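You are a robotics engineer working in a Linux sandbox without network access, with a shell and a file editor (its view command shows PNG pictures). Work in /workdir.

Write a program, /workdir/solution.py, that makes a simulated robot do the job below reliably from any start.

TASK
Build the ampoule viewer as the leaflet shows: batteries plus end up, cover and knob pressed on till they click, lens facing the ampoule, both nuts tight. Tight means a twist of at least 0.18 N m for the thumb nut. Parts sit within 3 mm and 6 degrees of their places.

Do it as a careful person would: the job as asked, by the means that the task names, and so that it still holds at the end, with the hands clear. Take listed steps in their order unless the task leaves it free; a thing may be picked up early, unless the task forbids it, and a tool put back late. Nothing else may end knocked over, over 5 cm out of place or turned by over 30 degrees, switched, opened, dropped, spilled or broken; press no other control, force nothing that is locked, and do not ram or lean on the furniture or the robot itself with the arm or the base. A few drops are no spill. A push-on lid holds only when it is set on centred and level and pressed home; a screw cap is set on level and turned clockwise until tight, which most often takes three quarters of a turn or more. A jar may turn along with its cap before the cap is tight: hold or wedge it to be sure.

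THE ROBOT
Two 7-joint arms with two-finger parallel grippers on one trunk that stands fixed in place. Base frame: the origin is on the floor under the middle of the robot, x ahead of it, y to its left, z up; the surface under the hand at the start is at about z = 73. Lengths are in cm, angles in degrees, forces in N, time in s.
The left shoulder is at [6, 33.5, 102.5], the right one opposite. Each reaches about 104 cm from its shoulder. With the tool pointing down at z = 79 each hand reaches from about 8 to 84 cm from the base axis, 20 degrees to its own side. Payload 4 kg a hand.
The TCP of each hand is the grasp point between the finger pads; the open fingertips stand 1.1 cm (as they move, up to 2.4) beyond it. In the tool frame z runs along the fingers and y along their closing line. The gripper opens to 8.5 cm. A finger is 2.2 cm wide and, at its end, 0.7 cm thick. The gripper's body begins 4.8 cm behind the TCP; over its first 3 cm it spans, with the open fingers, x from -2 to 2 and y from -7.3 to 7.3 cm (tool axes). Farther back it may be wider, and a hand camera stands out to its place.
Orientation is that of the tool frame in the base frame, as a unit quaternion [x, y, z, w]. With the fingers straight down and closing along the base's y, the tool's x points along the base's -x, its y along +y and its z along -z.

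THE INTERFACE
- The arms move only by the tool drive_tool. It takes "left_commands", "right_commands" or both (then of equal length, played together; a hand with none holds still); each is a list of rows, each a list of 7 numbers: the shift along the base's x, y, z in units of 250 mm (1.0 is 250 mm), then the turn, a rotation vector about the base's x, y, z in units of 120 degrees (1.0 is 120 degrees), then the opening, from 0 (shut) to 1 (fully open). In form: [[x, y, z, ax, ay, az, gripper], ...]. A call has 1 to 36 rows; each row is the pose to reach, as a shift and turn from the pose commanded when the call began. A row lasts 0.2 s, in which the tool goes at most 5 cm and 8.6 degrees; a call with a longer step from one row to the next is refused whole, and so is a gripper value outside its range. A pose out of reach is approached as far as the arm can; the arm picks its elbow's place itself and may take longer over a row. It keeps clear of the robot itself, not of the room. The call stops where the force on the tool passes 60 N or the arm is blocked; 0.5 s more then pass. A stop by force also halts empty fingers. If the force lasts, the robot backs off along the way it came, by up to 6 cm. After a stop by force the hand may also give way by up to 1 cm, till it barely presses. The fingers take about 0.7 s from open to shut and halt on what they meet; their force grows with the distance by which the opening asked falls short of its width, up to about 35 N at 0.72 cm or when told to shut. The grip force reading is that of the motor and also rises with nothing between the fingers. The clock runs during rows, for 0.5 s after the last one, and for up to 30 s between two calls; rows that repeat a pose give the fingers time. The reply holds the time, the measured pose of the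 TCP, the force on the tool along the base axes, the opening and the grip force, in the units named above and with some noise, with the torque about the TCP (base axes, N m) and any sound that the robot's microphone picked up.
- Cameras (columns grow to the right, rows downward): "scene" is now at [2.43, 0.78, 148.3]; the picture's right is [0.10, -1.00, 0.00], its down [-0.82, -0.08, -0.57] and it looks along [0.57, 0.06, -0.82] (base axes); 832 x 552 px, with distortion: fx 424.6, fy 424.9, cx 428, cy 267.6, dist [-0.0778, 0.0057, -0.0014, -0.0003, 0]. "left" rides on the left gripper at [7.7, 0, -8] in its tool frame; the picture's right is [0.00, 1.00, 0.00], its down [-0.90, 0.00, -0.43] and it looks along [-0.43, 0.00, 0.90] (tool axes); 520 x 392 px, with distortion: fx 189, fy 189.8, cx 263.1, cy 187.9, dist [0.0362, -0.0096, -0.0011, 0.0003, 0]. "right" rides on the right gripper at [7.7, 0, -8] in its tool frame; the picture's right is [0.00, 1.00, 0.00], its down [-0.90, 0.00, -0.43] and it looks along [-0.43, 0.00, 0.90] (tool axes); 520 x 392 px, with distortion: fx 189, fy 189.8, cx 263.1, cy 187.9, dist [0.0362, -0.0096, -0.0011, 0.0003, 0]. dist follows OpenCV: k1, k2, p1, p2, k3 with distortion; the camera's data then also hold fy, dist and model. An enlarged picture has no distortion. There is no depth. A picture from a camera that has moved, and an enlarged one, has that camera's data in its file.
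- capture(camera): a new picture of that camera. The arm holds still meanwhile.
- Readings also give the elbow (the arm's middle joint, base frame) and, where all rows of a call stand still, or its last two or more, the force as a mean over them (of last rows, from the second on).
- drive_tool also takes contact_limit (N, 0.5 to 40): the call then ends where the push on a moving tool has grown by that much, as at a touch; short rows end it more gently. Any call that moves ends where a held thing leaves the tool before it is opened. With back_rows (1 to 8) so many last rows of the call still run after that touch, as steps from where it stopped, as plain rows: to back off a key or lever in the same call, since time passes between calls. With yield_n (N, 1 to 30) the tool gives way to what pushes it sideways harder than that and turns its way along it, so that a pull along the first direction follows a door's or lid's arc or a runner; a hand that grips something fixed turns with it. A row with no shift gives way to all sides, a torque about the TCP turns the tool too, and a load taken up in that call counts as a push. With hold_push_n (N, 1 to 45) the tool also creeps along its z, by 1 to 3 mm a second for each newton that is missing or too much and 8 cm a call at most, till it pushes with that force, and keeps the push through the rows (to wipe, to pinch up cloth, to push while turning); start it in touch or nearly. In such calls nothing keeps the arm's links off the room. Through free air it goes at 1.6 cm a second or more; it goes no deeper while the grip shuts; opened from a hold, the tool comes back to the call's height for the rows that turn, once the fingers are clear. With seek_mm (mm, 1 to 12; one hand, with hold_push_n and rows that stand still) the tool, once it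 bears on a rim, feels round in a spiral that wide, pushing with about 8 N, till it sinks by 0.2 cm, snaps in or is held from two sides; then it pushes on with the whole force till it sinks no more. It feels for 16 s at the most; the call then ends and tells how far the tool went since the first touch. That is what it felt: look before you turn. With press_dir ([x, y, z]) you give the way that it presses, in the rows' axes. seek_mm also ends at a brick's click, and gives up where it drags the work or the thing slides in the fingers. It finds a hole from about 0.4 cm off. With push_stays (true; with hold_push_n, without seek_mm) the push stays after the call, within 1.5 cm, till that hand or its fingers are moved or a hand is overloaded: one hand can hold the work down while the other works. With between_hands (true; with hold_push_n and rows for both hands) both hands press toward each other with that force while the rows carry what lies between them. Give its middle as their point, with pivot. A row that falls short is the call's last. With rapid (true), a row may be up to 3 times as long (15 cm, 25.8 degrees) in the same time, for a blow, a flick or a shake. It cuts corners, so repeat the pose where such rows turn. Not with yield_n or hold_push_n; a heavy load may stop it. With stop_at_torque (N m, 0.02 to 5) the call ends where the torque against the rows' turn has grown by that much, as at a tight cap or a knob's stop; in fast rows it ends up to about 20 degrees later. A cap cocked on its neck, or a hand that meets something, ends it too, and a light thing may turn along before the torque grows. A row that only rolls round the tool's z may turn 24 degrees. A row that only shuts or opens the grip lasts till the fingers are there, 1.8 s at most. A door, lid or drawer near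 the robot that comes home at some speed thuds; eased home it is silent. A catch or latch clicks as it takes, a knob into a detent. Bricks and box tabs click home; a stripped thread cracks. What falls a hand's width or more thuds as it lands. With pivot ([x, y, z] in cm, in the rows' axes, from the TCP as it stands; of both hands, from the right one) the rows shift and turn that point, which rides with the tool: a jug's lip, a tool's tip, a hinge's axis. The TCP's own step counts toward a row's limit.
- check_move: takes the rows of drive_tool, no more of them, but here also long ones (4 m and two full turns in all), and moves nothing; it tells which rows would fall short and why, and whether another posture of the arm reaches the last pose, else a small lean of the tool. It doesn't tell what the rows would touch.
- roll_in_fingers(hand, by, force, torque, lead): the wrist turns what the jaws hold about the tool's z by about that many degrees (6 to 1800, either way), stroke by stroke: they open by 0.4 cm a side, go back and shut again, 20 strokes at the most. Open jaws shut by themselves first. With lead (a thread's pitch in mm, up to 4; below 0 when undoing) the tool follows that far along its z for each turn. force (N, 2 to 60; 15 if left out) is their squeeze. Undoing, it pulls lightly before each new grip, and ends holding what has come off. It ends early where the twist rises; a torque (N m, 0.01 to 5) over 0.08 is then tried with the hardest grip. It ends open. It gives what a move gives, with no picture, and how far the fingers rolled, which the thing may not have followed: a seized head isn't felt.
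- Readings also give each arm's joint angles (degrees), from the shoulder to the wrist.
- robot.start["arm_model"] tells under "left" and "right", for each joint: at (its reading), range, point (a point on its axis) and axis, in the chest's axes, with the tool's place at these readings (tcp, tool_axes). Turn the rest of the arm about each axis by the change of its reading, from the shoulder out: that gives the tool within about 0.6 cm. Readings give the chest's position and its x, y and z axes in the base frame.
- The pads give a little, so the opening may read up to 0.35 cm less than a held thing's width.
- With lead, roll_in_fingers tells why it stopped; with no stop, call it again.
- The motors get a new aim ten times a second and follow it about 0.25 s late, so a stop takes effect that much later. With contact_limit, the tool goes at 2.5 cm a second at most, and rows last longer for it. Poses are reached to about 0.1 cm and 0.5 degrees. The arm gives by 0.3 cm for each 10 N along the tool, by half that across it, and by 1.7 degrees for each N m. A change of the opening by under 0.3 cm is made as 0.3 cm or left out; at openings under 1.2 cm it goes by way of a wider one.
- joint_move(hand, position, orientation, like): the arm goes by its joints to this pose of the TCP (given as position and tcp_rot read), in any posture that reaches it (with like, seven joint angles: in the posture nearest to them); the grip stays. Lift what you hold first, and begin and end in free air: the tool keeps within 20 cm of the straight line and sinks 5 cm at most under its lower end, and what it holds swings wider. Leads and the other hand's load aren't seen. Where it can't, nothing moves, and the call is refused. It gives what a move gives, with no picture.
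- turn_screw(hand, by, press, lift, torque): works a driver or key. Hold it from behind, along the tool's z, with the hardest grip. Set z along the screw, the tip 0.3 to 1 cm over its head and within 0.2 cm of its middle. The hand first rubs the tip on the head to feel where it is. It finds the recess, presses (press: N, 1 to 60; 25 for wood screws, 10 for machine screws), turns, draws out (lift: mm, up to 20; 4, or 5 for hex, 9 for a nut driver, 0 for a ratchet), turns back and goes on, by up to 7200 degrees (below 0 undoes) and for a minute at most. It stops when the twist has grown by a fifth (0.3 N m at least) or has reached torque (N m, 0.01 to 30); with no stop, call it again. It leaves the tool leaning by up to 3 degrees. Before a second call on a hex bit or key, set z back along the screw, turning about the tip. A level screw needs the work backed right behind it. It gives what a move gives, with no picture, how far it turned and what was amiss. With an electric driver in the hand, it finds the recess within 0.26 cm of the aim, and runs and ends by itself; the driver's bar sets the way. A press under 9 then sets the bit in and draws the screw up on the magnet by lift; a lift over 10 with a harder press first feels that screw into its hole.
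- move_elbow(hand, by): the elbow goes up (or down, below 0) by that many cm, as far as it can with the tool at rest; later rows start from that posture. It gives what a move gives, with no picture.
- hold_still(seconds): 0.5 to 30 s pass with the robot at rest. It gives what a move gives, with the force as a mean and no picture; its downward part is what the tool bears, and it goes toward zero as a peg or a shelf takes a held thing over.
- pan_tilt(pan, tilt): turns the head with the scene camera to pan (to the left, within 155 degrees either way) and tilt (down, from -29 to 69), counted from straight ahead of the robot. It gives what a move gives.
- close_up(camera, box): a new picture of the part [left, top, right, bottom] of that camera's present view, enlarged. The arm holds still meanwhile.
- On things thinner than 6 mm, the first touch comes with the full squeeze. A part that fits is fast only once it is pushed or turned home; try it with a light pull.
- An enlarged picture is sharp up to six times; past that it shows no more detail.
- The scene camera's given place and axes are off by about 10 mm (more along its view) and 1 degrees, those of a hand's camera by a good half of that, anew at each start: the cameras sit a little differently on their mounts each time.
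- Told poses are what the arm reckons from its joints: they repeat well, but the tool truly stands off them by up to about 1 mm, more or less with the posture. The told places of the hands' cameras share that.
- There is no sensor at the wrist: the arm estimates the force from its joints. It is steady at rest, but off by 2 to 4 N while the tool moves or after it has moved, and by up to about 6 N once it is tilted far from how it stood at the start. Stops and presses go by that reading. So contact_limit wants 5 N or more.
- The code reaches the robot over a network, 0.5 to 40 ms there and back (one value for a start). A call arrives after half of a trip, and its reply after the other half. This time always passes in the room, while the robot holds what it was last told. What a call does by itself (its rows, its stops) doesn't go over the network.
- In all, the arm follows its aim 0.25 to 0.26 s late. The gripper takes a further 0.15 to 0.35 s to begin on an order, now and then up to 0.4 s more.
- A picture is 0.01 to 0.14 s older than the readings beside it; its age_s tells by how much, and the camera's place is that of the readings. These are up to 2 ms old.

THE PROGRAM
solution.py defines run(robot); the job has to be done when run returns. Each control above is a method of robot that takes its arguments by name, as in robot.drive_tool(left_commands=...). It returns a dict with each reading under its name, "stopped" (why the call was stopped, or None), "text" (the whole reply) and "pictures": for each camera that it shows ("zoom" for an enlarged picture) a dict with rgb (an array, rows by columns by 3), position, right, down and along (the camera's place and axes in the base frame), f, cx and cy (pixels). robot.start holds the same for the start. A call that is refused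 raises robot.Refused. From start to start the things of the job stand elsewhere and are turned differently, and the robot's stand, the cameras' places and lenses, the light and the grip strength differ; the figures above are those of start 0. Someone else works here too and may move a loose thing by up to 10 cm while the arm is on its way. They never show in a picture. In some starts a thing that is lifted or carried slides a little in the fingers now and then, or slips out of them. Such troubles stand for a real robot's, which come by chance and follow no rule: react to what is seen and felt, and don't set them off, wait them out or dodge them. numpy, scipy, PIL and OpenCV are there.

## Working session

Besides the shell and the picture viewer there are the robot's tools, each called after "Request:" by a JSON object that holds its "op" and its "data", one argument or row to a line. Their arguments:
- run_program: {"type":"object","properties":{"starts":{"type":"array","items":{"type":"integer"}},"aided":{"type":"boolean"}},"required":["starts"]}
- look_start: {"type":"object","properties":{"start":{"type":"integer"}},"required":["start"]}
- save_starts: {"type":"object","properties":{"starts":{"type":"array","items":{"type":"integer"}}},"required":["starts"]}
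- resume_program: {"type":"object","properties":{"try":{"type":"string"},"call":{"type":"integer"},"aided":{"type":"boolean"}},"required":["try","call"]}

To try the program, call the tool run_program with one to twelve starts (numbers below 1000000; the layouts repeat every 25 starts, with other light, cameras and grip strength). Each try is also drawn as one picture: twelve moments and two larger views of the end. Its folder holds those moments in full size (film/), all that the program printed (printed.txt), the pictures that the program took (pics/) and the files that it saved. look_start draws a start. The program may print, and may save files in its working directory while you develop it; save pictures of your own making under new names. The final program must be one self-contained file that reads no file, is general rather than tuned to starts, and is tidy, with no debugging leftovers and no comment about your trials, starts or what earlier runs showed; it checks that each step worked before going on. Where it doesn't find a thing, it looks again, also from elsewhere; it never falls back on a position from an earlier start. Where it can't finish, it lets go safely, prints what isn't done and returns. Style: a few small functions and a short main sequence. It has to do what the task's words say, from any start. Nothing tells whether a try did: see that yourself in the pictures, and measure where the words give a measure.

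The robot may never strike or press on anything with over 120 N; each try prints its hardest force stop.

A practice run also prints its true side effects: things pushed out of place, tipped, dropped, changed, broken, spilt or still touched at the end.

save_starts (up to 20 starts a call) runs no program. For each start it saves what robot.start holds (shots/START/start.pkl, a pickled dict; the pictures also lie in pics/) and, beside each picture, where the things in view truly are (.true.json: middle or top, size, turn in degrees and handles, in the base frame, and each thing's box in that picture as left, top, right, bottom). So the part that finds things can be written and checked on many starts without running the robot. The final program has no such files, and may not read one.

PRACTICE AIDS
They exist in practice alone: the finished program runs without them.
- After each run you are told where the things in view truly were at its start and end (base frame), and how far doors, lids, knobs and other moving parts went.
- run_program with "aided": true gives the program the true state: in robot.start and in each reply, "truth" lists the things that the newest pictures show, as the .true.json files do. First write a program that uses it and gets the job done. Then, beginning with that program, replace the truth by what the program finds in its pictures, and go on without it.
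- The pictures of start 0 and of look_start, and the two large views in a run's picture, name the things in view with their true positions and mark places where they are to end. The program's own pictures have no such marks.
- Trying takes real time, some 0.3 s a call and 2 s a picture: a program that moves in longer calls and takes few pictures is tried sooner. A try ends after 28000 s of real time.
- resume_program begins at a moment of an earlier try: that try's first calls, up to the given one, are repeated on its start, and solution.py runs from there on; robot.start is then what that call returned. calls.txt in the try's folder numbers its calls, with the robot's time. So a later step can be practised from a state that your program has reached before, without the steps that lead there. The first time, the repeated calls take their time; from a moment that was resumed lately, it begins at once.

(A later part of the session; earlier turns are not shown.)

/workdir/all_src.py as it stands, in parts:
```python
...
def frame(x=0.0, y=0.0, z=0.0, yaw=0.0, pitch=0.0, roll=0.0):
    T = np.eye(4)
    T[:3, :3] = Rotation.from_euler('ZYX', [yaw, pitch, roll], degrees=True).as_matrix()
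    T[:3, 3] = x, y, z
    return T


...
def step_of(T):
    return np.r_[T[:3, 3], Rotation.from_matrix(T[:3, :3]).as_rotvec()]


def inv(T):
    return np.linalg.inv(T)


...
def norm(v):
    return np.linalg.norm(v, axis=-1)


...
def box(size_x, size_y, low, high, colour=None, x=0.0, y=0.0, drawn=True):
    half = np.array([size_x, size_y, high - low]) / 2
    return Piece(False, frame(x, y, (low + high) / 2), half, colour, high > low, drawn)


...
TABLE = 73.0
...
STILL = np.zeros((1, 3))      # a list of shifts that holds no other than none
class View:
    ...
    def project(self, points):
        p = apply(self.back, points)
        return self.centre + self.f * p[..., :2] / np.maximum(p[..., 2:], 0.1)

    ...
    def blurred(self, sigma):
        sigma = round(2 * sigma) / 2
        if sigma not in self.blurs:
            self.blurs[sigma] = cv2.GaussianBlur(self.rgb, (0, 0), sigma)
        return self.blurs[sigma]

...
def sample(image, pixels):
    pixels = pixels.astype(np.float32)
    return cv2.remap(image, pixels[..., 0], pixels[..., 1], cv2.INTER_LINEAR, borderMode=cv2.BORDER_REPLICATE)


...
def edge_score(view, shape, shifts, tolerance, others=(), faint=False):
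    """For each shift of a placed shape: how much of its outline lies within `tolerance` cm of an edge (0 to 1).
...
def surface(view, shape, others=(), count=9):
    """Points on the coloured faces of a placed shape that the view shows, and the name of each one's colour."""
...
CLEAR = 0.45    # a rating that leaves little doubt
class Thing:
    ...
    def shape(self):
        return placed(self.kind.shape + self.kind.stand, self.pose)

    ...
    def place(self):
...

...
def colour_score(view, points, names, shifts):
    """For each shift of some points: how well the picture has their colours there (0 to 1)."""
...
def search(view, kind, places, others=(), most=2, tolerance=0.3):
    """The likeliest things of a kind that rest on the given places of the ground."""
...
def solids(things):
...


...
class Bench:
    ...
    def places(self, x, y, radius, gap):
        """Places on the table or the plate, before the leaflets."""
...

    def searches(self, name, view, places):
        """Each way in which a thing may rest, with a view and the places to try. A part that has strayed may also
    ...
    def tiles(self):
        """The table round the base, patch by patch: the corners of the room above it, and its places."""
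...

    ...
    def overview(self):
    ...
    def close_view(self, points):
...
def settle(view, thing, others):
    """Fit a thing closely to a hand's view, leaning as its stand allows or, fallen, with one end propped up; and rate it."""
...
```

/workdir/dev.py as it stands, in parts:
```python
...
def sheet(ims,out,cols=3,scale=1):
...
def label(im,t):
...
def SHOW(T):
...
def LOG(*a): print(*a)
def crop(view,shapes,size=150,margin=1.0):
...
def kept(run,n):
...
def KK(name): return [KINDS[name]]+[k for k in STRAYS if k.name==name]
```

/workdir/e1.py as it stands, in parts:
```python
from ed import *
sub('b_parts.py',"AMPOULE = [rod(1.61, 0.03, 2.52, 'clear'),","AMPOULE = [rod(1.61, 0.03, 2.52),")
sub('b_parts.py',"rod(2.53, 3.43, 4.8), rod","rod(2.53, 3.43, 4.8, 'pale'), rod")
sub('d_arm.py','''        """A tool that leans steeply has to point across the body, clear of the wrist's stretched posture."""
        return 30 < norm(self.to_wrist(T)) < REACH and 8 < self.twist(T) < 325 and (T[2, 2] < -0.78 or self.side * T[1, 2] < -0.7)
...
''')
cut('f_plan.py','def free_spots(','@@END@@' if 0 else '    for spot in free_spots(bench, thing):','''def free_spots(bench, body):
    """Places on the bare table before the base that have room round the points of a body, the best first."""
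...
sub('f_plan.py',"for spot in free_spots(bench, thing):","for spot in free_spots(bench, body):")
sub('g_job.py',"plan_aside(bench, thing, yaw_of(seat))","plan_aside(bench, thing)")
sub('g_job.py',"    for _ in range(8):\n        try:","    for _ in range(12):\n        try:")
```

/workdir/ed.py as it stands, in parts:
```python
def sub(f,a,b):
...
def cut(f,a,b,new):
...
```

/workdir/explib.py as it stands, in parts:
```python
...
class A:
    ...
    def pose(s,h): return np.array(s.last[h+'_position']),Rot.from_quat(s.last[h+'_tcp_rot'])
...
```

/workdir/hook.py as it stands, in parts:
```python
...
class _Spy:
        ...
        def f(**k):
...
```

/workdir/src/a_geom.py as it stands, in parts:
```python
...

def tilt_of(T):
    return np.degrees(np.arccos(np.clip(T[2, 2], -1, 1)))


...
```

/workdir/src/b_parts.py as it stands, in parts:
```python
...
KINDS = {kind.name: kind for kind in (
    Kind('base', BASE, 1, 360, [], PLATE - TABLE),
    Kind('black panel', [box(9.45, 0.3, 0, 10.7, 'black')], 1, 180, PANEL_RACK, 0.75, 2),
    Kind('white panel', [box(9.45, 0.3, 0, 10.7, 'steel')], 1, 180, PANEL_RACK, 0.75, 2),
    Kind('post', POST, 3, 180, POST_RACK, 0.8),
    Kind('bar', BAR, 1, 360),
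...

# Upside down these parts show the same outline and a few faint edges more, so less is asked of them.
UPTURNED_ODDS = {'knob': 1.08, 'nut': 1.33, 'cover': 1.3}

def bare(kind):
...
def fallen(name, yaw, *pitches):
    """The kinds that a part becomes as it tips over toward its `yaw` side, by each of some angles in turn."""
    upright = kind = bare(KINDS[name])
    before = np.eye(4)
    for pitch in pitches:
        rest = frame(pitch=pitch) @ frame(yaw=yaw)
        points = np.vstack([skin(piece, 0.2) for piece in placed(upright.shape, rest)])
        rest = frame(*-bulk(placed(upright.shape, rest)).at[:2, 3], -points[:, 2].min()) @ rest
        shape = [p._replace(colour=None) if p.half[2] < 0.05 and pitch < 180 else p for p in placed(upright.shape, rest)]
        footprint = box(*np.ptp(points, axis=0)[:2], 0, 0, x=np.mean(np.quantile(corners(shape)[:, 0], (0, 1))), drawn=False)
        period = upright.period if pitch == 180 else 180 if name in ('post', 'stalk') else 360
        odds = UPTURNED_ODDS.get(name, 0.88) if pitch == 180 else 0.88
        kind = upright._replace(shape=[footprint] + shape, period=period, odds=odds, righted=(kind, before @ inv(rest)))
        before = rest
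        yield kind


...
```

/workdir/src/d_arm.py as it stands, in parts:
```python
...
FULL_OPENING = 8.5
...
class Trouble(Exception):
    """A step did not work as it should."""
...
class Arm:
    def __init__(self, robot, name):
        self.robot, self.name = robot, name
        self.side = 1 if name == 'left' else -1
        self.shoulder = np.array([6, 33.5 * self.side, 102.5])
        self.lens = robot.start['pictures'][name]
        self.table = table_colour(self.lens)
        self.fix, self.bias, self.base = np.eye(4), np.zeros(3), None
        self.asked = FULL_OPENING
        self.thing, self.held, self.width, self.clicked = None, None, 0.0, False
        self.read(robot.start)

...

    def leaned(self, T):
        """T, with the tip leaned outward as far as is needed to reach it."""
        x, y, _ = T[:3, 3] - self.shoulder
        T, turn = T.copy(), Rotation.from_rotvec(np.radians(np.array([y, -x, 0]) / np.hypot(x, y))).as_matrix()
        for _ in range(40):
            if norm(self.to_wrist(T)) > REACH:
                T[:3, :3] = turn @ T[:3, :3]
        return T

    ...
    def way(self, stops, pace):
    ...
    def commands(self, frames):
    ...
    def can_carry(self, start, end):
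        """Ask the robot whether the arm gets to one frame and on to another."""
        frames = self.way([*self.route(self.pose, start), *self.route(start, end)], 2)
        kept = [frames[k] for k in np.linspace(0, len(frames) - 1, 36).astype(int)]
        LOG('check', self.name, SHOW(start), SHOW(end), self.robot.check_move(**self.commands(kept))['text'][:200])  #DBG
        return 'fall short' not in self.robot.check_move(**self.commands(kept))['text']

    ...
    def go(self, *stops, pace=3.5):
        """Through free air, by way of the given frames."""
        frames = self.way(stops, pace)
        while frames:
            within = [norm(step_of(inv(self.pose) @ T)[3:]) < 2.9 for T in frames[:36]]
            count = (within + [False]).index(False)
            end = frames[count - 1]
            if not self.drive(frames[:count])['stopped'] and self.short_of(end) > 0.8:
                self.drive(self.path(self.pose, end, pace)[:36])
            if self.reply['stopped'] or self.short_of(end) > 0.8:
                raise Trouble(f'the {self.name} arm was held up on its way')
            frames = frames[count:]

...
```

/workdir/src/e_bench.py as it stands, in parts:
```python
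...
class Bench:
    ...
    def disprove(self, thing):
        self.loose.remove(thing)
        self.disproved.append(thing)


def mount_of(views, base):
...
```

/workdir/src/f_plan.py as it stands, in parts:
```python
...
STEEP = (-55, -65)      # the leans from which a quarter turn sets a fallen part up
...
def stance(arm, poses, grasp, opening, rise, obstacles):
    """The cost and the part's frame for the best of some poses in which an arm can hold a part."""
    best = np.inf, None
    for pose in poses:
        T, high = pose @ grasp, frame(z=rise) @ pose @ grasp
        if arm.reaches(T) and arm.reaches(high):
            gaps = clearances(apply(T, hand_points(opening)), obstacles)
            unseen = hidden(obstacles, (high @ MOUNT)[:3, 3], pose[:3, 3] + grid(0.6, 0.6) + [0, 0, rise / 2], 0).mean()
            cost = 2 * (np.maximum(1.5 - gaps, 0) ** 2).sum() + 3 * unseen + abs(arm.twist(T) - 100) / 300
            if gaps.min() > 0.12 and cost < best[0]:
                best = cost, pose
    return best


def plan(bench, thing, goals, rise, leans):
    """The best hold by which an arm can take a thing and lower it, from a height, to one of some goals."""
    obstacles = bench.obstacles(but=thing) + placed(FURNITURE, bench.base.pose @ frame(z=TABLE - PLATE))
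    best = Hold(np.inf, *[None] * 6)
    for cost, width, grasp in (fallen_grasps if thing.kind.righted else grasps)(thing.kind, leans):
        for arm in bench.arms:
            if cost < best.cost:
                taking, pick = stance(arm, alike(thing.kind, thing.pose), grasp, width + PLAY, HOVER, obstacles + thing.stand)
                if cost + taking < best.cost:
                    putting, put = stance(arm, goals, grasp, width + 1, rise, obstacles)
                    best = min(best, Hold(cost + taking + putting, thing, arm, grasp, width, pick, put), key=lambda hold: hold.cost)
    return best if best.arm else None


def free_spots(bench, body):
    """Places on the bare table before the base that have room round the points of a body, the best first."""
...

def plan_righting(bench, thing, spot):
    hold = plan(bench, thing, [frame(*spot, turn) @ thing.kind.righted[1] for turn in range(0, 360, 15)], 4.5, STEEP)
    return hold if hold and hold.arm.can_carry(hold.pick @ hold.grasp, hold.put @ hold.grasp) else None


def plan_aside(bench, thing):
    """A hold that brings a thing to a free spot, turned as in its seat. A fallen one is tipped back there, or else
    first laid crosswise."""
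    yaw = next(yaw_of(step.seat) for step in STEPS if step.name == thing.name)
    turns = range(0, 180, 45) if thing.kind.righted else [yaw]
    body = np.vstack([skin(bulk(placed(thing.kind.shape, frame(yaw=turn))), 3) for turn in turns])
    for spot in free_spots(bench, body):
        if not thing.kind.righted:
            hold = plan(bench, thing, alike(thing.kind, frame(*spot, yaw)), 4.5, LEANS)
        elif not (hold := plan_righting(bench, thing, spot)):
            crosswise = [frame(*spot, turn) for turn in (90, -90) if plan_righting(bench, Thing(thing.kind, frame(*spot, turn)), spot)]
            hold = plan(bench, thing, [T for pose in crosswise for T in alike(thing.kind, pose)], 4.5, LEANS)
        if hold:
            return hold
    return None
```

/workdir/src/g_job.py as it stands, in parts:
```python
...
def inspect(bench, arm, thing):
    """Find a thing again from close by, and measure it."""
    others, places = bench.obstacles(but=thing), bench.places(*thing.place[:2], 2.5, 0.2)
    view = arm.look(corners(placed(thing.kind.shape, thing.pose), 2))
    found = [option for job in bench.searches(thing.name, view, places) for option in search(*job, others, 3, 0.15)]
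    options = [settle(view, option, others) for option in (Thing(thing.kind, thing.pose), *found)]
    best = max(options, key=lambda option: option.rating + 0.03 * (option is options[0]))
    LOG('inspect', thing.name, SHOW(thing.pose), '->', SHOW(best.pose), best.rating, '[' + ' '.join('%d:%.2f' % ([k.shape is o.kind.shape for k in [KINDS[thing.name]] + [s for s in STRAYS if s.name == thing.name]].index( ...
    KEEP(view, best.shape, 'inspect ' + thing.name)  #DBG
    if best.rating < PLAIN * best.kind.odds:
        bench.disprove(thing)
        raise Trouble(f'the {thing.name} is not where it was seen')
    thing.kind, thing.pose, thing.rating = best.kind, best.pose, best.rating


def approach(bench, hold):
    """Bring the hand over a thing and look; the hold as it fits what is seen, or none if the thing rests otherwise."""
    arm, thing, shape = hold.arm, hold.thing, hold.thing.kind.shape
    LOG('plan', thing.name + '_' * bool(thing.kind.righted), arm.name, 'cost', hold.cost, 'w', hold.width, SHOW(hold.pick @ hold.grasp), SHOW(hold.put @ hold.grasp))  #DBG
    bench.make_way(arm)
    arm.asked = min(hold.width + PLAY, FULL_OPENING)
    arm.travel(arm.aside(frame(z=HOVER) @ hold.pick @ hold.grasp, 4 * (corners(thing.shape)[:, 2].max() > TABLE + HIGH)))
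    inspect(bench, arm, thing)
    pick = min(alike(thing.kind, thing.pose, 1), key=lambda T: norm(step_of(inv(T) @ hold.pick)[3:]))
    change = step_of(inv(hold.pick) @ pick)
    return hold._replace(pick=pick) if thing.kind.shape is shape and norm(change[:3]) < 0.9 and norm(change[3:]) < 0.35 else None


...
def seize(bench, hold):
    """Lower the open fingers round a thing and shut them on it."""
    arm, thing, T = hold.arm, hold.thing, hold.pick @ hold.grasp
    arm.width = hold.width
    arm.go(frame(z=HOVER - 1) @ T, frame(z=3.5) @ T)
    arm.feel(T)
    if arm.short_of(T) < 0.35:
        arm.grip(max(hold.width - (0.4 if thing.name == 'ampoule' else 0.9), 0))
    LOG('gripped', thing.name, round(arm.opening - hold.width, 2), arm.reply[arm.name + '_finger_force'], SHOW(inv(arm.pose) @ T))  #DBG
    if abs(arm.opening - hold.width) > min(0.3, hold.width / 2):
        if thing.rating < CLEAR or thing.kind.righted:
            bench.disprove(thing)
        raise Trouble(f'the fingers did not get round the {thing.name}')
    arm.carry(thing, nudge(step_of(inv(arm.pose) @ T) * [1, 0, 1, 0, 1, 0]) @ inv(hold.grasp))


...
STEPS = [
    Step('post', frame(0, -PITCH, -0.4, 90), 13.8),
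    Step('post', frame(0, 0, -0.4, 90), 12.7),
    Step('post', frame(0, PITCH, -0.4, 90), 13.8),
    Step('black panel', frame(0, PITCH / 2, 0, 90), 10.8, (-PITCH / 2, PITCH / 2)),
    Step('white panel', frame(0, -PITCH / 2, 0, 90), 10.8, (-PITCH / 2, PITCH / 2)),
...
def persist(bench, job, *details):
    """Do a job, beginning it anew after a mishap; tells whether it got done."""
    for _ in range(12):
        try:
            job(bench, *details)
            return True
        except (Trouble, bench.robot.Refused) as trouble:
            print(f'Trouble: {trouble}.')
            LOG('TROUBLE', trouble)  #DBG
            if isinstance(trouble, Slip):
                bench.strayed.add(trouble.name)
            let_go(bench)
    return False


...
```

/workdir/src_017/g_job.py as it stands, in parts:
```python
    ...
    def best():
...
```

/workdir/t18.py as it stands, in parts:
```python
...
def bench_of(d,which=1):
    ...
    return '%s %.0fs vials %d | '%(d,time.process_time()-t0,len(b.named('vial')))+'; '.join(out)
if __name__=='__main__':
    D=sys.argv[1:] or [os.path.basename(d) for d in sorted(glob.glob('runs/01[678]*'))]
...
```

View /workdir/m1.png

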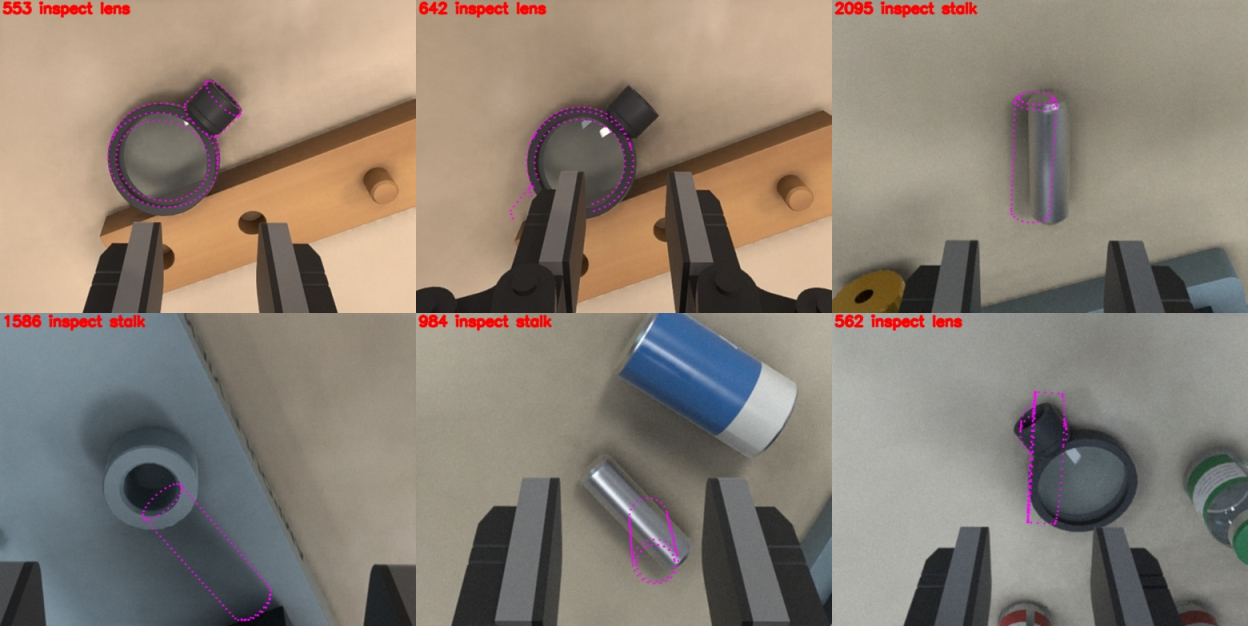

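```bash
cd /workdir; cat ed.py; python3 - <<'E'
from ed import *
sub('e_bench.py',"""        self.disproved.append(thing)
""","""        self.disproved.append(thing)
        self.strayed.add(thing.name)
""")
sub('d_arm.py',"""        self.asked = FULL_OPENING
        self.thing,""","""        self.asked, self.setbacks = FULL_OPENING, []
        self.thing,""")
sub('d_arm.py',"""                raise Trouble(f'the {self.name} arm was held up on its way')""","""                self.setbacks.append(stops[-1])
                raise Trouble(f'the {self.name} arm was held up on its way')""")
sub('d_arm.py',"""    def leaned(self, T):""","""    def failures_at(self, T):
        \"\"\"How often the tool has failed to get to about this place, turned about this way.\"\"\"
        return sum(norm((T - other)[:2, 3]) < 3 and np.linalg.norm((T - other)[:3, :3]) < 0.75 for other in self.setbacks)

    def leaned(self, T):""")
sub('f_plan.py',"3 * unseen + abs","3 * (unseen + arm.failures_at(T)) + abs")
sub('g_job.py',"""        if thing.rating < CLEAR or thing.kind.righted:
            bench.disprove(thing)""","""        arm.setbacks.append(T)
        if thing.rating < CLEAR or thing.kind.righted:
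            bench.disprove(thing)""")
sub('f_plan.py',"""    hold = plan(bench, thing, [frame(*spot, turn) @ thing.kind.righted[1] for turn in range(0, 360, 15)], 4.5, STEEP)
    return hold if hold and hold.arm.can_carry(hold.pick @ hold.grasp, hold.put @ hold.grasp) else None
""","""    \"\"\"A hold that tips a fallen thing back on a spot without swinging it far round.\"\"\"
    hold = plan(bench, thing, [frame(*spot, turn) @ thing.kind.righted[1] for turn in range(0, 360, 15)], 4.5, STEEP)
    direct = hold and norm(step_of(inv(hold.pick) @ hold.put)[3:]) < 2.1
    return hold if direct and hold.arm.can_carry(hold.pick @ hold.grasp, hold.put @ hold.grasp) else None
""")
sub('f_plan.py',"""    for spot in free_spots(bench, body):
""","""    if thing.kind.righted and thing.place[2] < TABLE + 0.3 and (hold := plan_righting(bench, thing, [*thing.place[:2], TABLE])):
        return hold
    for spot in free_spots(bench, body):
""")
sub('d_arm.py',"""        LOG('check', self.name, SHOW(start), SHOW(end), self.robot.check_move(**self.commands(kept))['text'][:200])  #DBG
""","")
E
cat t38.py | head -40
```

```text
def sub(f,a,b):
    f='/workdir/src/'+f; s=open(f).read(); assert s.count(a)==1,(f,a,s.count(a)); open(f,'w').write(s.replace(a,b))
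def cut(f,a,b,new):
    f='/workdir/src/'+f; s=open(f).read(); i=s.index(a); j=s.index(b,i) if b else len(s); open(f,'w').write(s[:i]+new+s[j:])
from t18 import *
import dev; dev.LOG=lambda *a:None
ims=[]
for r,n,name,i,T in (('022_start102',55,'battery',1,frame(48.73,28.23,73,-142)),('022_start102',59,'battery',1,frame(48.73,28.23,73,-142)),('022_start102',166,'battery',1,frame(27.1,17.48,73,-89)),('022_start100',343,'stalk',1,frame(26.65,22.53,73,-90)),('022_start100',433,'stalk',1,frame(27.2,22.9,73,-94)),('022_start100',324,'stalk',1,frame(63.04,-27.29,73,-54)),('022_start102',582,'ampoule',2,frame(26.7,9.05,73,-128)),('022_start102',263,'knob',1,frame(50.5,-28.5,73,0))):
    b=bench_of(r); b.strayed=set(KINDS); v,_=kept(r,n); others=solids([b.base]); k=KK(name)[i]
    t=settle(v,Thing(k,T),others); sh=t.shape; P,N=surface(v,sh,others,6)
    print(r,n,name,'%.2f'%t.rating,SHOW(t.pose),{str(c):round(float(colour_score(v,P[N==c],N[N==c],STILL)[0]),2) for c in set(N)},'edge %.2f'%edge_score(v,sh,STILL,.06,others,True)[0],'agree %.2f'%agreement([v],sh,others),'coarse %.2f'%likeness(v,sh,STILL,.15)[0])
    ims.append(label(crop(v,[sh],250,1),'%s %.2f'%(name,t.rating)))
    F=search(v,k,b.places(*T[:2,3],2.5,.2),others,3,.15); print('    ',[(SHOW(f.pose),round(float(f.rating),2)) for f in F])
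sheet(ims,'m1.png',4)
```

```bash
cd /workdir; python3 - <<'E'
from ed import *
cut('f_plan.py',"def plan_righting","def plan_aside",'''def plan_righting(bench, thing, spot):
    hold = plan(bench, thing, [frame(*spot, turn) @ thing.kind.righted[1] for turn in range(0, 360, 15)], 4.5, STEEP, swing=115)
    return hold if hold and hold.arm.can_carry(hold.pick @ hold.grasp, hold.put @ hold.grasp) else None


''')
sub('f_plan.py','''def plan(bench, thing, goals, rise, leans):
    """The best hold by which an arm can take a thing and lower it, from a height, to one of some goals."""''','''def plan(bench, thing, goals, rise, leans, swing=360):
    """The best hold by which an arm can take a thing and lower it, from a height, to one of some goals,
    turning it by less than `swing`."""''')
sub('f_plan.py',"""                    putting, put = stance(arm, goals, grasp,""","""                    within = [goal for goal in goals if angle_between(pick, goal) < swing]
                    putting, put = stance(arm, within, grasp,""")
sub('a_geom.py',"""def tilt_of(T):""","""def angle_between(T, other):
    return np.degrees(norm(step_of(inv(T) @ other)[3:]))


def tilt_of(T):""")
sub('d_arm.py',"np.linalg.norm((T - other)[:3, :3]) < 0.75","angle_between(T, other) < 32")
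sub('d_arm.py',"[norm(step_of(inv(self.pose) @ T)[3:]) < 2.9 for","[angle_between(self.pose, T) < 166 for")
sub('g_job.py',"""key=lambda T: norm(step_of(inv(T) @ hold.pick)[3:]))
    change = step_of(inv(hold.pick) @ pick)
    return hold._replace(pick=pick) if thing.kind.shape is shape and norm(change[:3]) < 0.9 and norm(change[3:]) < 0.35 else None""","""key=lambda T: angle_between(T, hold.pick))
    as_planned = thing.kind.shape is shape and norm((pick - hold.pick)[:3, 3]) < 0.9 and angle_between(pick, hold.pick) < 20
    return hold._replace(pick=pick) if as_planned else None""")
E
python3 build.py; grep -n "def \|^import\|^from" t18.py dev.py 2>/dev/null | head -20; cat t34.py | head -40
for f in runs/02*/log.txt runs/019*/log.txt; do grep -H "inspect stalk" $f | grep -E "\[(1|.* 1):" | cut -c6-150; done
```

```text
t18.py:2:from dev import *
t18.py:3:import re,multiprocessing as mp
t18.py:4:def num(s): 
t18.py:7:    def __init__(s,d,k):
t18.py:9:    def capture(s,**k): s.k+=1; return {'pictures':{'scene':pic(s.L[s.k-1])}}
t18.py:10:    def close_up(s,**k): s.k+=1; return {'pictures':{'zoom':pic(s.L[s.k-1])}}
t18.py:11:def bench_of(d,which=1):
t18.py:18:def one(d):
dev.py:1:import json,glob,os,sys,pickle,time
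dev.py:2:import numpy as np, cv2
dev.py:6:def pic(path):
dev.py:8:def rp(run,n):
dev.py:10:def draw(view,shapes,up=1,others=(),gap=None):
dev.py:17:def sheet(ims,out,cols=3,scale=1):
dev.py:23:def label(im,t):
dev.py:25:def ortho(view,z,x0,x1,y0,y1,k=40,T=np.eye(4)):
dev.py:28:def dimfit(views,make,dims,T,free,spreads,reach=.15,fix_spreads=None,pose_sd=0,iters=8,others=()):
dev.py:63:def handeye(V,shape,T):
dev.py:68:    def res(x):
dev.py:74:def truth(s):
"""coverage of plans for fallen kinds at the stage of their step"""
from t18 import *
import dev
def full(d):
    dev.LOG=lambda *a:None
    b=bench_of(d); k0=b.robot.k
    f=f'/tmp/loose_{d}.pkl'
    if os.path.exists(f): b.loose=[Thing(KINDS[n],T) for n,T in pickle.load(open(f,'rb'))]
    else: b.survey(); pickle.dump([(t.name,t.pose) for t in b.loose if t.rating>.5],open(f,'wb'))
    b.robot.k=k0; v=b.overview(); b.overview=lambda:v
    for side in (1,-1):
        a=Arm.__new__(Arm); a.name='left' if side>0 else 'right'; a.side=side; a.shoulder=np.array([6,33.5*side,102.5]); a.thing=None; a.can_carry=lambda *k:True; b.arms.append(a)
    return b
def stage(b,keep,k):
    b.loose=list(keep); b.fitted=[]; b.racks=[]
    for s in STEPS[:k+1]:
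        t=next(iter(b.named(s.name)),None)
        if t: b.loose.remove(t); b.racks+=t.stand
        if s is not STEPS[k]: b.fitted.append(Thing(bare(KINDS[s.name]),b.base.pose@s.seat))
def cases(b,n,seed=1):
    rng=np.random.default_rng(seed); keep=list(b.loose)
    for i,k in enumerate(STRAYS+[KINDS[n] for n in ('battery','cup','nut','knob','cover','stalk','lens')]):
        step=max(j for j,s in enumerate(STEPS) if s.name==k.name)
        for _ in range(n):
            stage(b,keep,step)
            while True:
                x,y=b.base.place[:2]+[rng.uniform(-20,14),rng.uniform(-20,20)]
                z=PLATE if distance(b.base.shape[0],np.array([x,y,73.8]))<0 else TABLE
                t=Thing(k,frame(x,y,z,rng.uniform(0,360)))
                P=np.vstack([skin(p,.4) for p in t.shape]); P=P[P[:,2]>z+.1]
                if clearances(P,b.obstacles()).min()>.05: break
            b.loose.append(t); yield i,k,t,STEPS[step]
def one(d):
    b=full(d); out={}; fails=[]; t0=time.process_time()
    for i,k,t,step in cases(b,N):
        b.loose=[u for u in b.loose if u is t or u.name!=t.name]; b.strayed={t.name}
        try:
            h,last=next_hold(b,step)
            r='n' if h.thing is not t else 'D' if last else 'R' if tilt_of(h.put)>45 else 'c'
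        except Trouble: r='-'
021_start75/log.txt:[351] inspect stalk (51.05 10.34 74.60 | -0.0 0.0 0.0) -> (51.67 10.93 74.59 | 165.6 -0.0 0.0) 0.499 [0:0.05 0:0.15 0:0.28 0:
021_start75/log.txt:[365] inspect stalk (51.07 10.34 74.60 | -0.0 0.0 -0.0) -> (51.61 10.86 74.58 | 165.2 -0.0 0.0) 0.469 [0:0.05 0:0.31 0:0.28 0
021_start80/log.txt:[695] inspect stalk (41.56 4.71 73.00 | -2.8 0.0 0.0) -> (41.55 4.69 73.00 | -2.9 -0.0 0.0) 0.448 [1:0.45 0:0.02 0:0.03 0:0.2
021_start80/log.txt:[713] inspect stalk (36.79 2.67 73.00 | -90.0 0.0 0.0) -> (36.96 2.64 73.02 | -89.6 -0.0 -0.0) 0.557 [1:0.56 0:0.35 0:0.00 0:
021_start80/log.txt:[742] inspect stalk (36.64 2.76 73.00 | 89.4 -0.0 -0.0) -> (37.24 2.50 72.99 | -100.3 0.0 -0.0) 0.366 [1:0.18 0:0.28 0:0.33 0
021_start80/log.txt:[761] inspect stalk (36.79 2.67 73.00 | 30.0 0.0 0.0) -> (36.74 2.71 73.00 | 30.0 -0.0 0.0) 0.763 [2:0.76 0:0.77 0:0.25 1:0.4
022_start100/log.txt:[324] inspect stalk (63.04 -27.29 73.00 | 126.0 -0.0 0.0) -> (63.02 -27.12 73.01 | -54.1 -0.0 -0.0) 0.315 [1:0.24 0:0.04 0:0
022_start100/log.txt:[343] inspect stalk (26.65 22.53 73.00 | -90.0 0.0 0.0) -> (26.63 22.53 73.00 | -94.8 0.0 -0.0) 0.38 [1:0.38 0:0.39 0:0.24 0
022_start100/log.txt:[373] inspect stalk (26.13 22.65 73.00 | 88.6 0.0 -0.0) -> (26.62 22.57 73.01 | -96.5 0.0 -0.0) 0.349 [1:0.25 0:0.32 0:0.00 
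022_start100/log.txt:[403] inspect stalk (26.29 22.77 73.00 | -94.0 -0.0 -0.0) -> (26.89 22.58 73.00 | -95.4 -0.0 0.0) 0.327 [1:0.26 0:0.30 0:0.0
022_start100/log.txt:[433] inspect stalk (26.54 22.83 73.00 | -94.8 -0.0 -0.0) -> (26.76 20.99 73.00 | 0.0 -0.0 0.0) 0.333 [1:0.27 0:0.33 0:0.00 
022_start100/log.txt:[445] inspect stalk (76.13 23.49 73.00 | -0.0 0.0 0.0) -> (77.25 21.22 73.00 | 0.0 -0.0 -0.0) 0.272 [0:0.11 0:0.27 0:0.27 0:
022_start102/log.txt:[499] inspect stalk (54.39 -8.31 73.00 | -0.0 0.0 -0.0) -> (54.42 -8.31 73.00 | 0.0 0.0 0.0) 0.66 [0:0.66 0:0.66 0:0.05 0:0.
023_start101/log.txt:[904] inspect stalk (72.93 -9.89 73.00 | 42.1 -0.0 0.0) -> (73.06 -9.57 72.98 | 40.4 0.0 -0.0) 0.403 [1:0.40 0:0.27 0:0.24 0
023_start101/log.txt:[925] inspect stalk (36.87 2.59 73.00 | -90.0 0.0 0.0) -> (37.04 2.44 73.03 | 90.1 -0.0 0.0) 0.451 [1:0.35 0:0.34 0:0.00 0:0
023_start101/log.txt:[958] inspect stalk (64.85 14.33 73.00 | 15.5 -0.0 -0.0) -> (61.53 13.12 73.00 | -89.9 0.0 0.0) 0.762 [1:0.03 0:0.04 0:0.00 
023_start101/log.txt:[1027] inspect stalk (64.85 14.33 73.00 | 15.5 -0.0 -0.0) -> (61.56 13.23 73.00 | -90.0 -0.0 0.0) 0.738 [1:0.03 0:0.00 0:0.0
023_start101/log.txt:[1152] inspect stalk (35.23 3.77 73.00 | 0.0 0.0 -0.0) -> (36.81 2.69 73.01 | -89.4 -0.0 -0.0) 0.434 [0:0.15 0:0.32 0:0.31 0
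023_start101/log.txt:[1158] inspect stalk (36.81 2.69 73.01 | -89.4 -0.0 -0.0) -> (36.98 2.45 73.02 | 90.4 0.0 0.0) 0.473 [1:0.36 0:0.35 0:0.00 0
023_start101/log.txt:[1186] inspect stalk (35.28 3.76 73.00 | -0.0 -0.0 0.0) -> (36.82 2.57 73.01 | -90.9 -0.0 -0.0) 0.542 [0:0.28 0:0.31 0:0.29 
023_start101/log.txt:[1192] inspect stalk (36.82 2.57 73.01 | -90.9 -0.0 -0.0) -> (36.81 2.46 73.02 | 90.2 -0.0 0.0) 0.439 [1:0.35 0:0.32 0:0.00 
023_start101/log.txt:[1220] inspect stalk (35.20 3.75 73.00 | 0.0 -0.0 0.0) -> (36.58 2.59 73.00 | -88.6 0.0 0.0) 0.456 [0:0.25 0:0.31 0:0.27 0:0
023_start101/log.txt:[1226] inspect stalk (36.58 2.59 73.00 | -88.6 0.0 0.0) -> (36.74 2.43 73.02 | 90.2 -0.0 -0.0) 0.459 [1:0.36 0:0.35 0:0.00 0
023_start103/log.txt:[1586] inspect stalk (52.64 -2.35 74.60 | 154.7 -0.0 0.0) -> (53.60 0.01 74.60 | 102.1 0.0 -0.0) 0.42 [1:0.11 0:0.18 0:0.17 
023_start103/log.txt:[1632] inspect stalk (52.63 -2.35 74.60 | 154.2 -0.0 0.0) -> (53.55 0.38 74.60 | 101.7 -0.0 -0.0) 0.349 [1:0.13 0:0.21 0:0.1
023_start103/log.txt:[2095] inspect stalk (46.26 6.06 73.00 | 161.7 -0.0 -0.0) -> (46.40 5.88 73.00 | 159.9 -0.0 -0.0) 0.294 [1:0.29 0:0.05 0:0.0
019_start59/log.txt:[237] inspect stalk (45.87 -0.09 73.00 | -0.0 0.0 -0.0) -> (46.05 -0.27 73.00 | -0.0 -0.0 -0.0) 0.625 [0:0.62 0:0.13 0:0.31 0
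```

```bash
cd /workdir; export OMP_NUM_THREADS=1; cat > t40.py <<'E'
from t18 import *
import dev; dev.LOG=lambda *a:None
C=[('021_start75',351,frame(51.67,10.93,74.6,165),1),('021_start80',695,frame(41.55,4.69,73,-3),1),('021_start80',742,frame(37.24,2.5,73,-100),1),('022_start100',324,frame(63.02,-27.12,73,-54),1),('022_start100',343,frame(26.63,22.53,73,-95),1),('022_start100',433,frame(27.2,22.9,73,-94),1),('023_start101',904,frame(73.06,-9.57,73,40),1),('023_start101',925,frame(37.04,2.44,73,90),1),('023_start101',1152,frame(36.8,2.6,73,90),1),('023_start103',2095,frame(46.4,5.9,73,160),1),('023_start103',984,frame(46.4,6.2,73,160),1),
('023_start103',1586,frame(53.6,0,74.6,102),0),('023_start103',1632,frame(53.55,.38,74.6,102),0),('023_start103',1417,frame(51,44,73,0),0),('023_start103',1457,frame(81.9,17.5,73,0),0),('022_start100',445,frame(77.2,21.2,73,0),0)]
if __name__=='__main__':
  ims=[]
  for r,n,T,ok in C:
    b=bench_of(r); v,_=kept(r,n); others=solids([b.base]); k=KK('stalk')[1]
    F=[settle(v,f,others) for f in search(v,k,b.places(*T[:2,3],2.5,.2),others,3,.15)+[Thing(k,T)]]; t=max(F,key=lambda f:f.rating)
    sh=t.shape; P,N=surface(v,sh,others,6)
    print(r,n,ok,'%.2f'%t.rating,'off %.1f'%norm((t.pose-T)[:2,3]),{str(c):round(float(colour_score(v,P[N==c],N[N==c],STILL)[0]),2) for c in set(N)},'edge %.2f'%edge_score(v,sh,STILL,.06,others,True)[0])
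    ims.append(label(crop(v,[sh],200,1),'%d %.2f'%(ok,t.rating)))
  sheet(ims,'m1.png',6)
E
python3 t40.py
```

```text
021_start75 351 1 0.50 off 0.0 {'pale': 0.96} edge 0.60
021_start80 695 1 0.45 off 0.0 {'pale': 1.0} edge 0.51
021_start80 742 1 0.37 off 0.0 {'pale': 1.0} edge 0.42
022_start100 324 1 0.32 off 0.0 {'pale': 1.0} edge 0.36
022_start100 343 1 0.40 off 0.1 {'pale': 1.0} edge 0.45
022_start100 433 1 0.38 off 2.3 {'pale': 1.0} edge 0.43
023_start101 904 1 0.40 off 0.0 {'pale': 1.0} edge 0.46
023_start101 925 1 0.45 off 0.0 {'pale': 1.0} edge 0.51
023_start101 1152 1 0.43 off 0.1 {'pale': 1.0} edge 0.49
023_start103 2095 1 0.29 off 0.0 {'pale': 1.0} edge 0.33
023_start103 984 1 0.29 off 2.3 {'pale': 1.0} edge 0.33
023_start103 1586 0 0.40 off 0.0 {'pale': 1.0} edge 0.46
023_start103 1632 0 0.36 off 0.0 {'pale': 1.0} edge 0.43
023_start103 1417 0 0.53 off 1.8 {'pale': 1.0} edge 0.63
023_start103 1457 0 0.17 off 0.9 {'pale': 1.0} edge 0.19
022_start100 445 0 0.17 off 1.7 {'pale': 1.0} edge 0.20
```

View /workdir/m1.png

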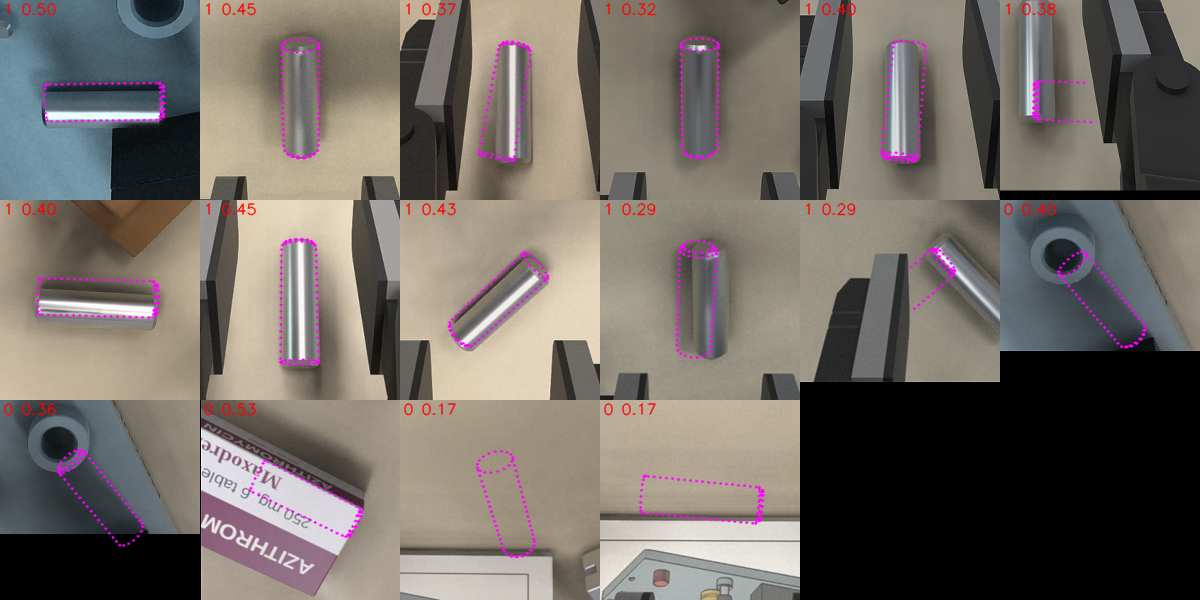

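```bash
cd /workdir; export OMP_NUM_THREADS=1; cat > t41.py <<'E'
from t40 import *
def tint(v,P):
    c=sample(v.blurred(1),v.project(P)[None])[0]; l=np.log((c+12)/(v.table+12)); return np.c_[l[:,0]-l[:,1],l[:,2]-l[:,1],l.mean(1)]
for r,n,T,ok in C:
    b=bench_of(r); v,_=kept(r,n); others=solids([b.base]); k=KK('stalk')[1]
    sh=Thing(k,T).shape; P,N=surface(v,sh,others,12)
    if len(P): print(r,n,ok,np.quantile(tint(v,P),[.2,.5,.8],axis=0).T.round(2).tolist())
print('scene')
for r,ns,T,name in (('023_start101',(945,1180),frame(36.85,2.5,73,91),'stalk'),('023_start103',(1423,2017),frame(46.6,6.4,73,164),'stalk'),('023_start101',(891,),frame(73.3,-10,73,38),'stalk'),('023_start104',(82,),frame(28.3,16.3,73,143),'post'),('023_start103',(82,),frame(89,23.6,73,32),'post')):
    b=bench_of(r); b.robot.k=0; t=b.overview().table
    for f in b.robot.L:
        pass
    print(len(b.robot.L), b.robot.L[:2]); break
E
python3 t41.py; sed -n 1,30p t18.py | cut -c1-220; grep -n "def kept" -A6 dev.py | cut -c1-200
```

```text
021_start75 351 1 [[-0.2, -0.1, -0.07], [0.14, 0.16, 0.19], [-0.86, -0.71, -0.56]]
021_start80 695 1 [[-0.08, -0.06, -0.04], [0.08, 0.13, 0.14], [-0.47, -0.41, -0.36]]
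021_start80 742 1 [[-0.07, -0.06, -0.03], [0.06, 0.12, 0.13], [-0.4, -0.34, 0.23]]
022_start100 324 1 [[-0.07, -0.06, -0.04], [0.11, 0.13, 0.14], [-0.53, -0.48, -0.42]]
022_start100 343 1 [[-0.07, -0.06, -0.05], [0.1, 0.12, 0.13], [-0.4, -0.22, 0.1]]
022_start100 433 1 [[-0.07, -0.06, -0.03], [0.06, 0.12, 0.14], [-0.47, -0.37, -0.17]]
023_start101 904 1 [[-0.06, -0.0, 0.01], [0.0, 0.02, 0.13], [-0.97, -0.77, 0.08]]
023_start101 925 1 [[-0.1, -0.06, -0.05], [0.12, 0.12, 0.13], [-0.44, -0.27, 0.03]]
023_start101 1152 1 [[-0.06, -0.05, -0.0], [0.0, 0.11, 0.12], [-0.59, -0.52, 0.07]]
023_start103 2095 1 [[-0.06, -0.01, -0.0], [0.0, 0.01, 0.13], [-0.62, -0.56, -0.47]]
023_start103 984 1 [[-0.07, -0.06, -0.03], [0.06, 0.13, 0.14], [-0.54, -0.34, -0.16]]
023_start103 1586 0 [[-0.2, -0.19, -0.18], [0.17, 0.18, 0.18], [-0.91, -0.84, -0.79]]
023_start103 1632 0 [[-0.2, -0.19, -0.18], [0.17, 0.18, 0.18], [-1.06, -0.97, -0.91]]
023_start103 1417 0 [[-0.01, -0.0, 0.0], [0.01, 0.01, 0.05], [-0.86, -0.67, -0.15]]
023_start103 1457 0 [[0.01, 0.01, 0.01], [-0.02, -0.02, -0.01], [-0.18, -0.17, -0.16]]
022_start100 445 0 [[0.0, 0.0, 0.01], [-0.02, -0.01, -0.01], [-0.02, 0.03, 0.06]]
scene
513 ['/workdir/runs/023_start101/pics/004_scene.png', '/workdir/runs/023_start101/pics/005_zoom.png']
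"""first survey of stored runs, against the truth"""
from dev import *
import re,multiprocessing as mp
def num(s): 
    a=[float(x) for x in s.replace('|',' ').split()]; return frame(*a)
class Fake:
    def __init__(s,d,k):
        s.L=pics(d); s.k=k; s.start={'pictures':{'scene':pic(s.L[k])}}
    def capture(s,**k): s.k+=1; return {'pictures':{'scene':pic(s.L[s.k-1])}}
    def close_up(s,**k): s.k+=1; return {'pictures':{'zoom':pic(s.L[s.k-1])}}
def bench_of(d,which=1):
    log=open(glob.glob('runs/'+d)[0]+'/log.txt').read()
    L=pics(d); sc=[i for i,f in enumerate(L[:-6]) if f.endswith('scene.png') and all(g.endswith('zoom.png') and abs(json.load(open(g[:-4]+'.json'))['position'][2]-148)<8 for g in L[i+1:i+7])]
    b=Bench.__new__(Bench); b.robot=Fake(d,sc[which-1 if which>0 else which]); b.arms=[]; b.lens=b.robot.start['pictures']['scene']
    b.fix=num(re.findall(r'scene fix \((.*?)\)',log)[-1]); b.base=Thing(KINDS['base'],num(re.findall(r'calib \w+ \(.*?\) \((.*?)\)',log)[-1]))
    b.fitted,b.loose,b.disproved,b.racks,b.strayed,b.faults=[],[],[],[],set(),[]
    return b
def one(d):
    import dev; dev.LOG=lambda *a:None
    b=bench_of(d); t0=time.process_time(); b.survey(); tr=truth(int(d.split('start')[1])%25); out=[]
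    for t in b.loose:
        if t.name in GRIPS:
            e=min([norm((T-t.pose)[:2,3]) for n,T in tr if n==t.name]+[99])
            if e>1 or (t.rating<.55 or t.name in ("battery","ampoule")): out.append('%s%s r%d'%('FALSE(%.0f,%.0f) '%tuple(t.place[:2])*int(e>1),t.name,100*t.rating))
    for n,T in tr:
        if not any(t.name==n and norm((T-t.pose)[:2,3])<1 for t in b.loose): out.append('miss %s(%.0f,%.0f)'%(n,*T[:2,3]))
    return '%s %.0fs vials %d | '%(d,time.process_time()-t0,len(b.named('vial')))+'; '.join(out)
if __name__=='__main__':
    D=sys.argv[1:] or [os.path.basename(d) for d in sorted(glob.glob('runs/01[678]*'))]
    with mp.Pool(os.cpu_count()) as p: print('\n'.join(p.map(one,D)))
96:def kept(run,n):
97-    d=pickle.load(open(glob.glob(f'/workdir/runs/{run}*/k{n:03d}.pkl')[0],'rb'));T=d['told']
98-    v=View(dict(right=T[:3,0],down=T[:3,1],along=T[:3,2],position=T[:3,3],f=d['f'],cx=d['centre'][0],cy=d['centre'][1],rgb=d['rgb']),inv(T)@d['pose'],d['table'],True)
99-    v.blockers=[Piece(*p) for p in d['blockers']];return v,[Piece(*p) for p in d['shape']]
100-def KK(name): return [KINDS[name]]+[k for k in STRAYS if k.name==name]
```

```bash
cd /workdir; export OMP_NUM_THREADS=1; python3 - <<'E'
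from ed import *
sub('b_parts.py',"""# Upside down these parts show the same outline and a few faint edges more, so less is asked of them.
UPTURNED_ODDS = {'knob': 1.08, 'nut': 1.33, 'cover': 1.3}""","""# Tipped over by these angles, these parts have edges that hardly show, so less is asked of them.
FAINT = {('knob', 180): 1.08, ('nut', 180): 1.33, ('cover', 180): 1.3, ('stalk', 90): 1.25}""")
sub('b_parts.py',"""        odds = UPTURNED_ODDS.get(name, 0.88) if pitch == 180 else 0.88
""","""        odds = FAINT.get((name, pitch), 0.88)
""")
sub('b_parts.py',"""        footprint = box(""","""        if name == 'stalk':     # on its side it mirrors the ceiling, not the table
            shape[0] = shape[0]._replace(colour='steel')
        footprint = box(""")
sub('g_job.py',"PLAIN * best.kind.odds","PLAIN * min(best.kind.odds, 1)")
E
python3 build.py; python3 t40.py | cut -c1-80
cat > t42.py <<'E'
from t18 import *
import dev; dev.LOG=lambda *a:None
def job(a):
    r,w,name=a
    b=bench_of(r,w); b.strayed={name}; b.overview()
    b.fitted=[Thing(bare(KINDS[s.name]),b.base.pose@s.seat) for s in STEPS[:[s.name for s in STEPS].index(name)]]
    close=[(b.close_view(room),places) for room,places in b.tiles()]
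    known=[b.base,*b.fitted]
    F=[t for p in close for j in b.searches(name,*p) for t in search(*j,solids(known),4)]
    F.sort(key=lambda t:-t.rating)
    return '%s %s %s '%(r,w,b.robot.L[b.robot.k][-13:])+'; '.join('%s%.1f,%.1f r%d'%('_'*bool(t.kind.righted),*t.place[:2],100*t.rating) for t in F[:7])
if __name__=='__main__':
    with mp.Pool(2) as p: print('\n'.join(p.map(job,[('023_start101',w,'stalk') for w in (-17,-15,-13,-12)]+[('023_start103',w,'stalk') for w in (-20,-12,-8,-3)]+[('022_start100',-3,'stalk'),('021_start80',-3,'stalk')])))
E
python3 t42.py
```

```text
021_start75 351 1 0.59 off 0.0 {'steel': 0.79} edge 0.60
021_start80 695 1 0.64 off 0.0 {'steel': 1.0} edge 0.51
021_start80 742 1 0.52 off 0.0 {'steel': 1.0} edge 0.42
022_start100 324 1 0.45 off 0.0 {'steel': 1.0} edge 0.36
022_start100 343 1 0.57 off 0.1 {'steel': 1.0} edge 0.45
022_start100 433 1 0.47 off 0.2 {'steel': 1.0} edge 0.38
023_start101 904 1 0.53 off 0.0 {'steel': 0.92} edge 0.46
023_start101 925 1 0.64 off 0.0 {'steel': 1.0} edge 0.51
023_start101 1152 1 0.60 off 0.1 {'steel': 0.97} edge 0.49
023_start103 2095 1 0.39 off 0.0 {'steel': 0.94} edge 0.33
023_start103 984 1 0.35 off 0.5 {'steel': 0.93} edge 0.30
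023_start103 1586 0 0.42 off 0.1 {'steel': 0.73} edge 0.46
023_start103 1632 0 0.43 off 1.9 {'steel': 0.88} edge 0.39
023_start103 1417 0 0.75 off 1.8 {'steel': 1.0} edge 0.63
023_start103 1457 0 0.08 off 0.1 {'steel': 0.67} edge 0.10
022_start100 445 0 0.16 off 0.2 {'steel': 0.71} edge 0.18
023_start101 -17 931_scene.png _47.3,13.9 r92; _70.7,-10.5 r72; _73.0,-10.0 r64; _52.0,-43.8 r63; _78.8,27.5 r57; _51.0,-42.5 r55; _27.7,41.5 r48
023_start101 -15 054_scene.png _36.7,2.5 r88; _52.0,-43.8 r61; _59.5,-43.1 r57; _78.8,27.5 r56; _27.7,41.5 r48; _51.0,-42.4 r47; _57.2,-41.5 r44
023_start101 -13 1185_zoom.png _36.7,2.5 r89; _47.3,13.9 r81; _52.0,-43.8 r62; _59.5,-43.1 r59; _78.8,27.5 r58; _51.0,-42.4 r49; _27.7,41.5 r48
023_start101 -12 1219_zoom.png _36.6,2.5 r88; _47.3,13.9 r84; _52.0,-43.8 r62; _51.0,-42.5 r58; _78.8,27.5 r56; 35.3,3.7 r55; 35.3,1.3 r48
023_start103 -20 222_scene.png _34.7,-0.6 r60; _34.7,5.7 r60; _36.2,4.3 r58; _57.6,-49.2 r55; _87.6,21.5 r53; _86.2,21.9 r52; _46.4,6.0 r52
023_start103 -12 1529_zoom.png _52.2,8.8 r68; _56.4,-47.1 r57; _57.5,-49.2 r55; _87.6,21.5 r54; _46.4,6.0 r51; _32.4,36.3 r51; 45.2,6.1 r46
023_start103 -8 662_scene.png _52.2,8.8 r65; _57.9,-48.4 r61; _64.7,-48.3 r57; _56.3,-47.2 r54; _87.6,21.5 r52; _32.4,36.3 r52; 45.0,6.0 r49
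023_start103 -3 217_scene.png _52.2,8.8 r73; _57.9,-48.4 r62; _32.4,36.3 r52; _86.1,22.0 r50; _46.4,6.0 r47; _57.1,-47.1 r47; _52.6,45.8 r46
022_start100 -3 /819_zoom.png _38.7,14.6 r82; _26.9,23.1 r66; _81.6,57.4 r62; _27.6,23.2 r60; _57.3,-37.7 r59; _73.1,6.1 r56; _51.0,-37.4 r55
021_start80 -3 867_scene.png 49.0,2.7 r67; _49.5,2.7 r62; _44.3,17.4 r61; _44.3,17.4 r60; _27.5,41.5 r52; _51.0,-42.2 r51; 43.9,17.2 r50
```

```bash
cd /workdir; python3 - <<'E'
from ed import *
sub('b_parts.py',"('stalk', 90): 1.25","('stalk', 90): 1.15")
sub('g_job.py',"""        except (Trouble, bench.robot.Refused) as trouble:
            print(f'Trouble: {trouble}.')
            LOG('TROUBLE', trouble)  #DBG
""","""        except (Trouble, bench.robot.Refused, ValueError, IndexError) as trouble:
            print(f'Trouble: {trouble}.')
            LOG('TROUBLE', trouble, '' if isinstance(trouble, Trouble) else _tb.format_exc()[-500:])  #DBG
""")
E
python3 build.py; python3 -c "import numpy as np; print(np.linalg.LinAlgError.__mro__)"; cp -r src src_024
```

```text
(<class 'numpy.linalg.LinAlgError'>, <class 'ValueError'>, <class 'Exception'>, <class 'BaseException'>, <class 'object'>)
```

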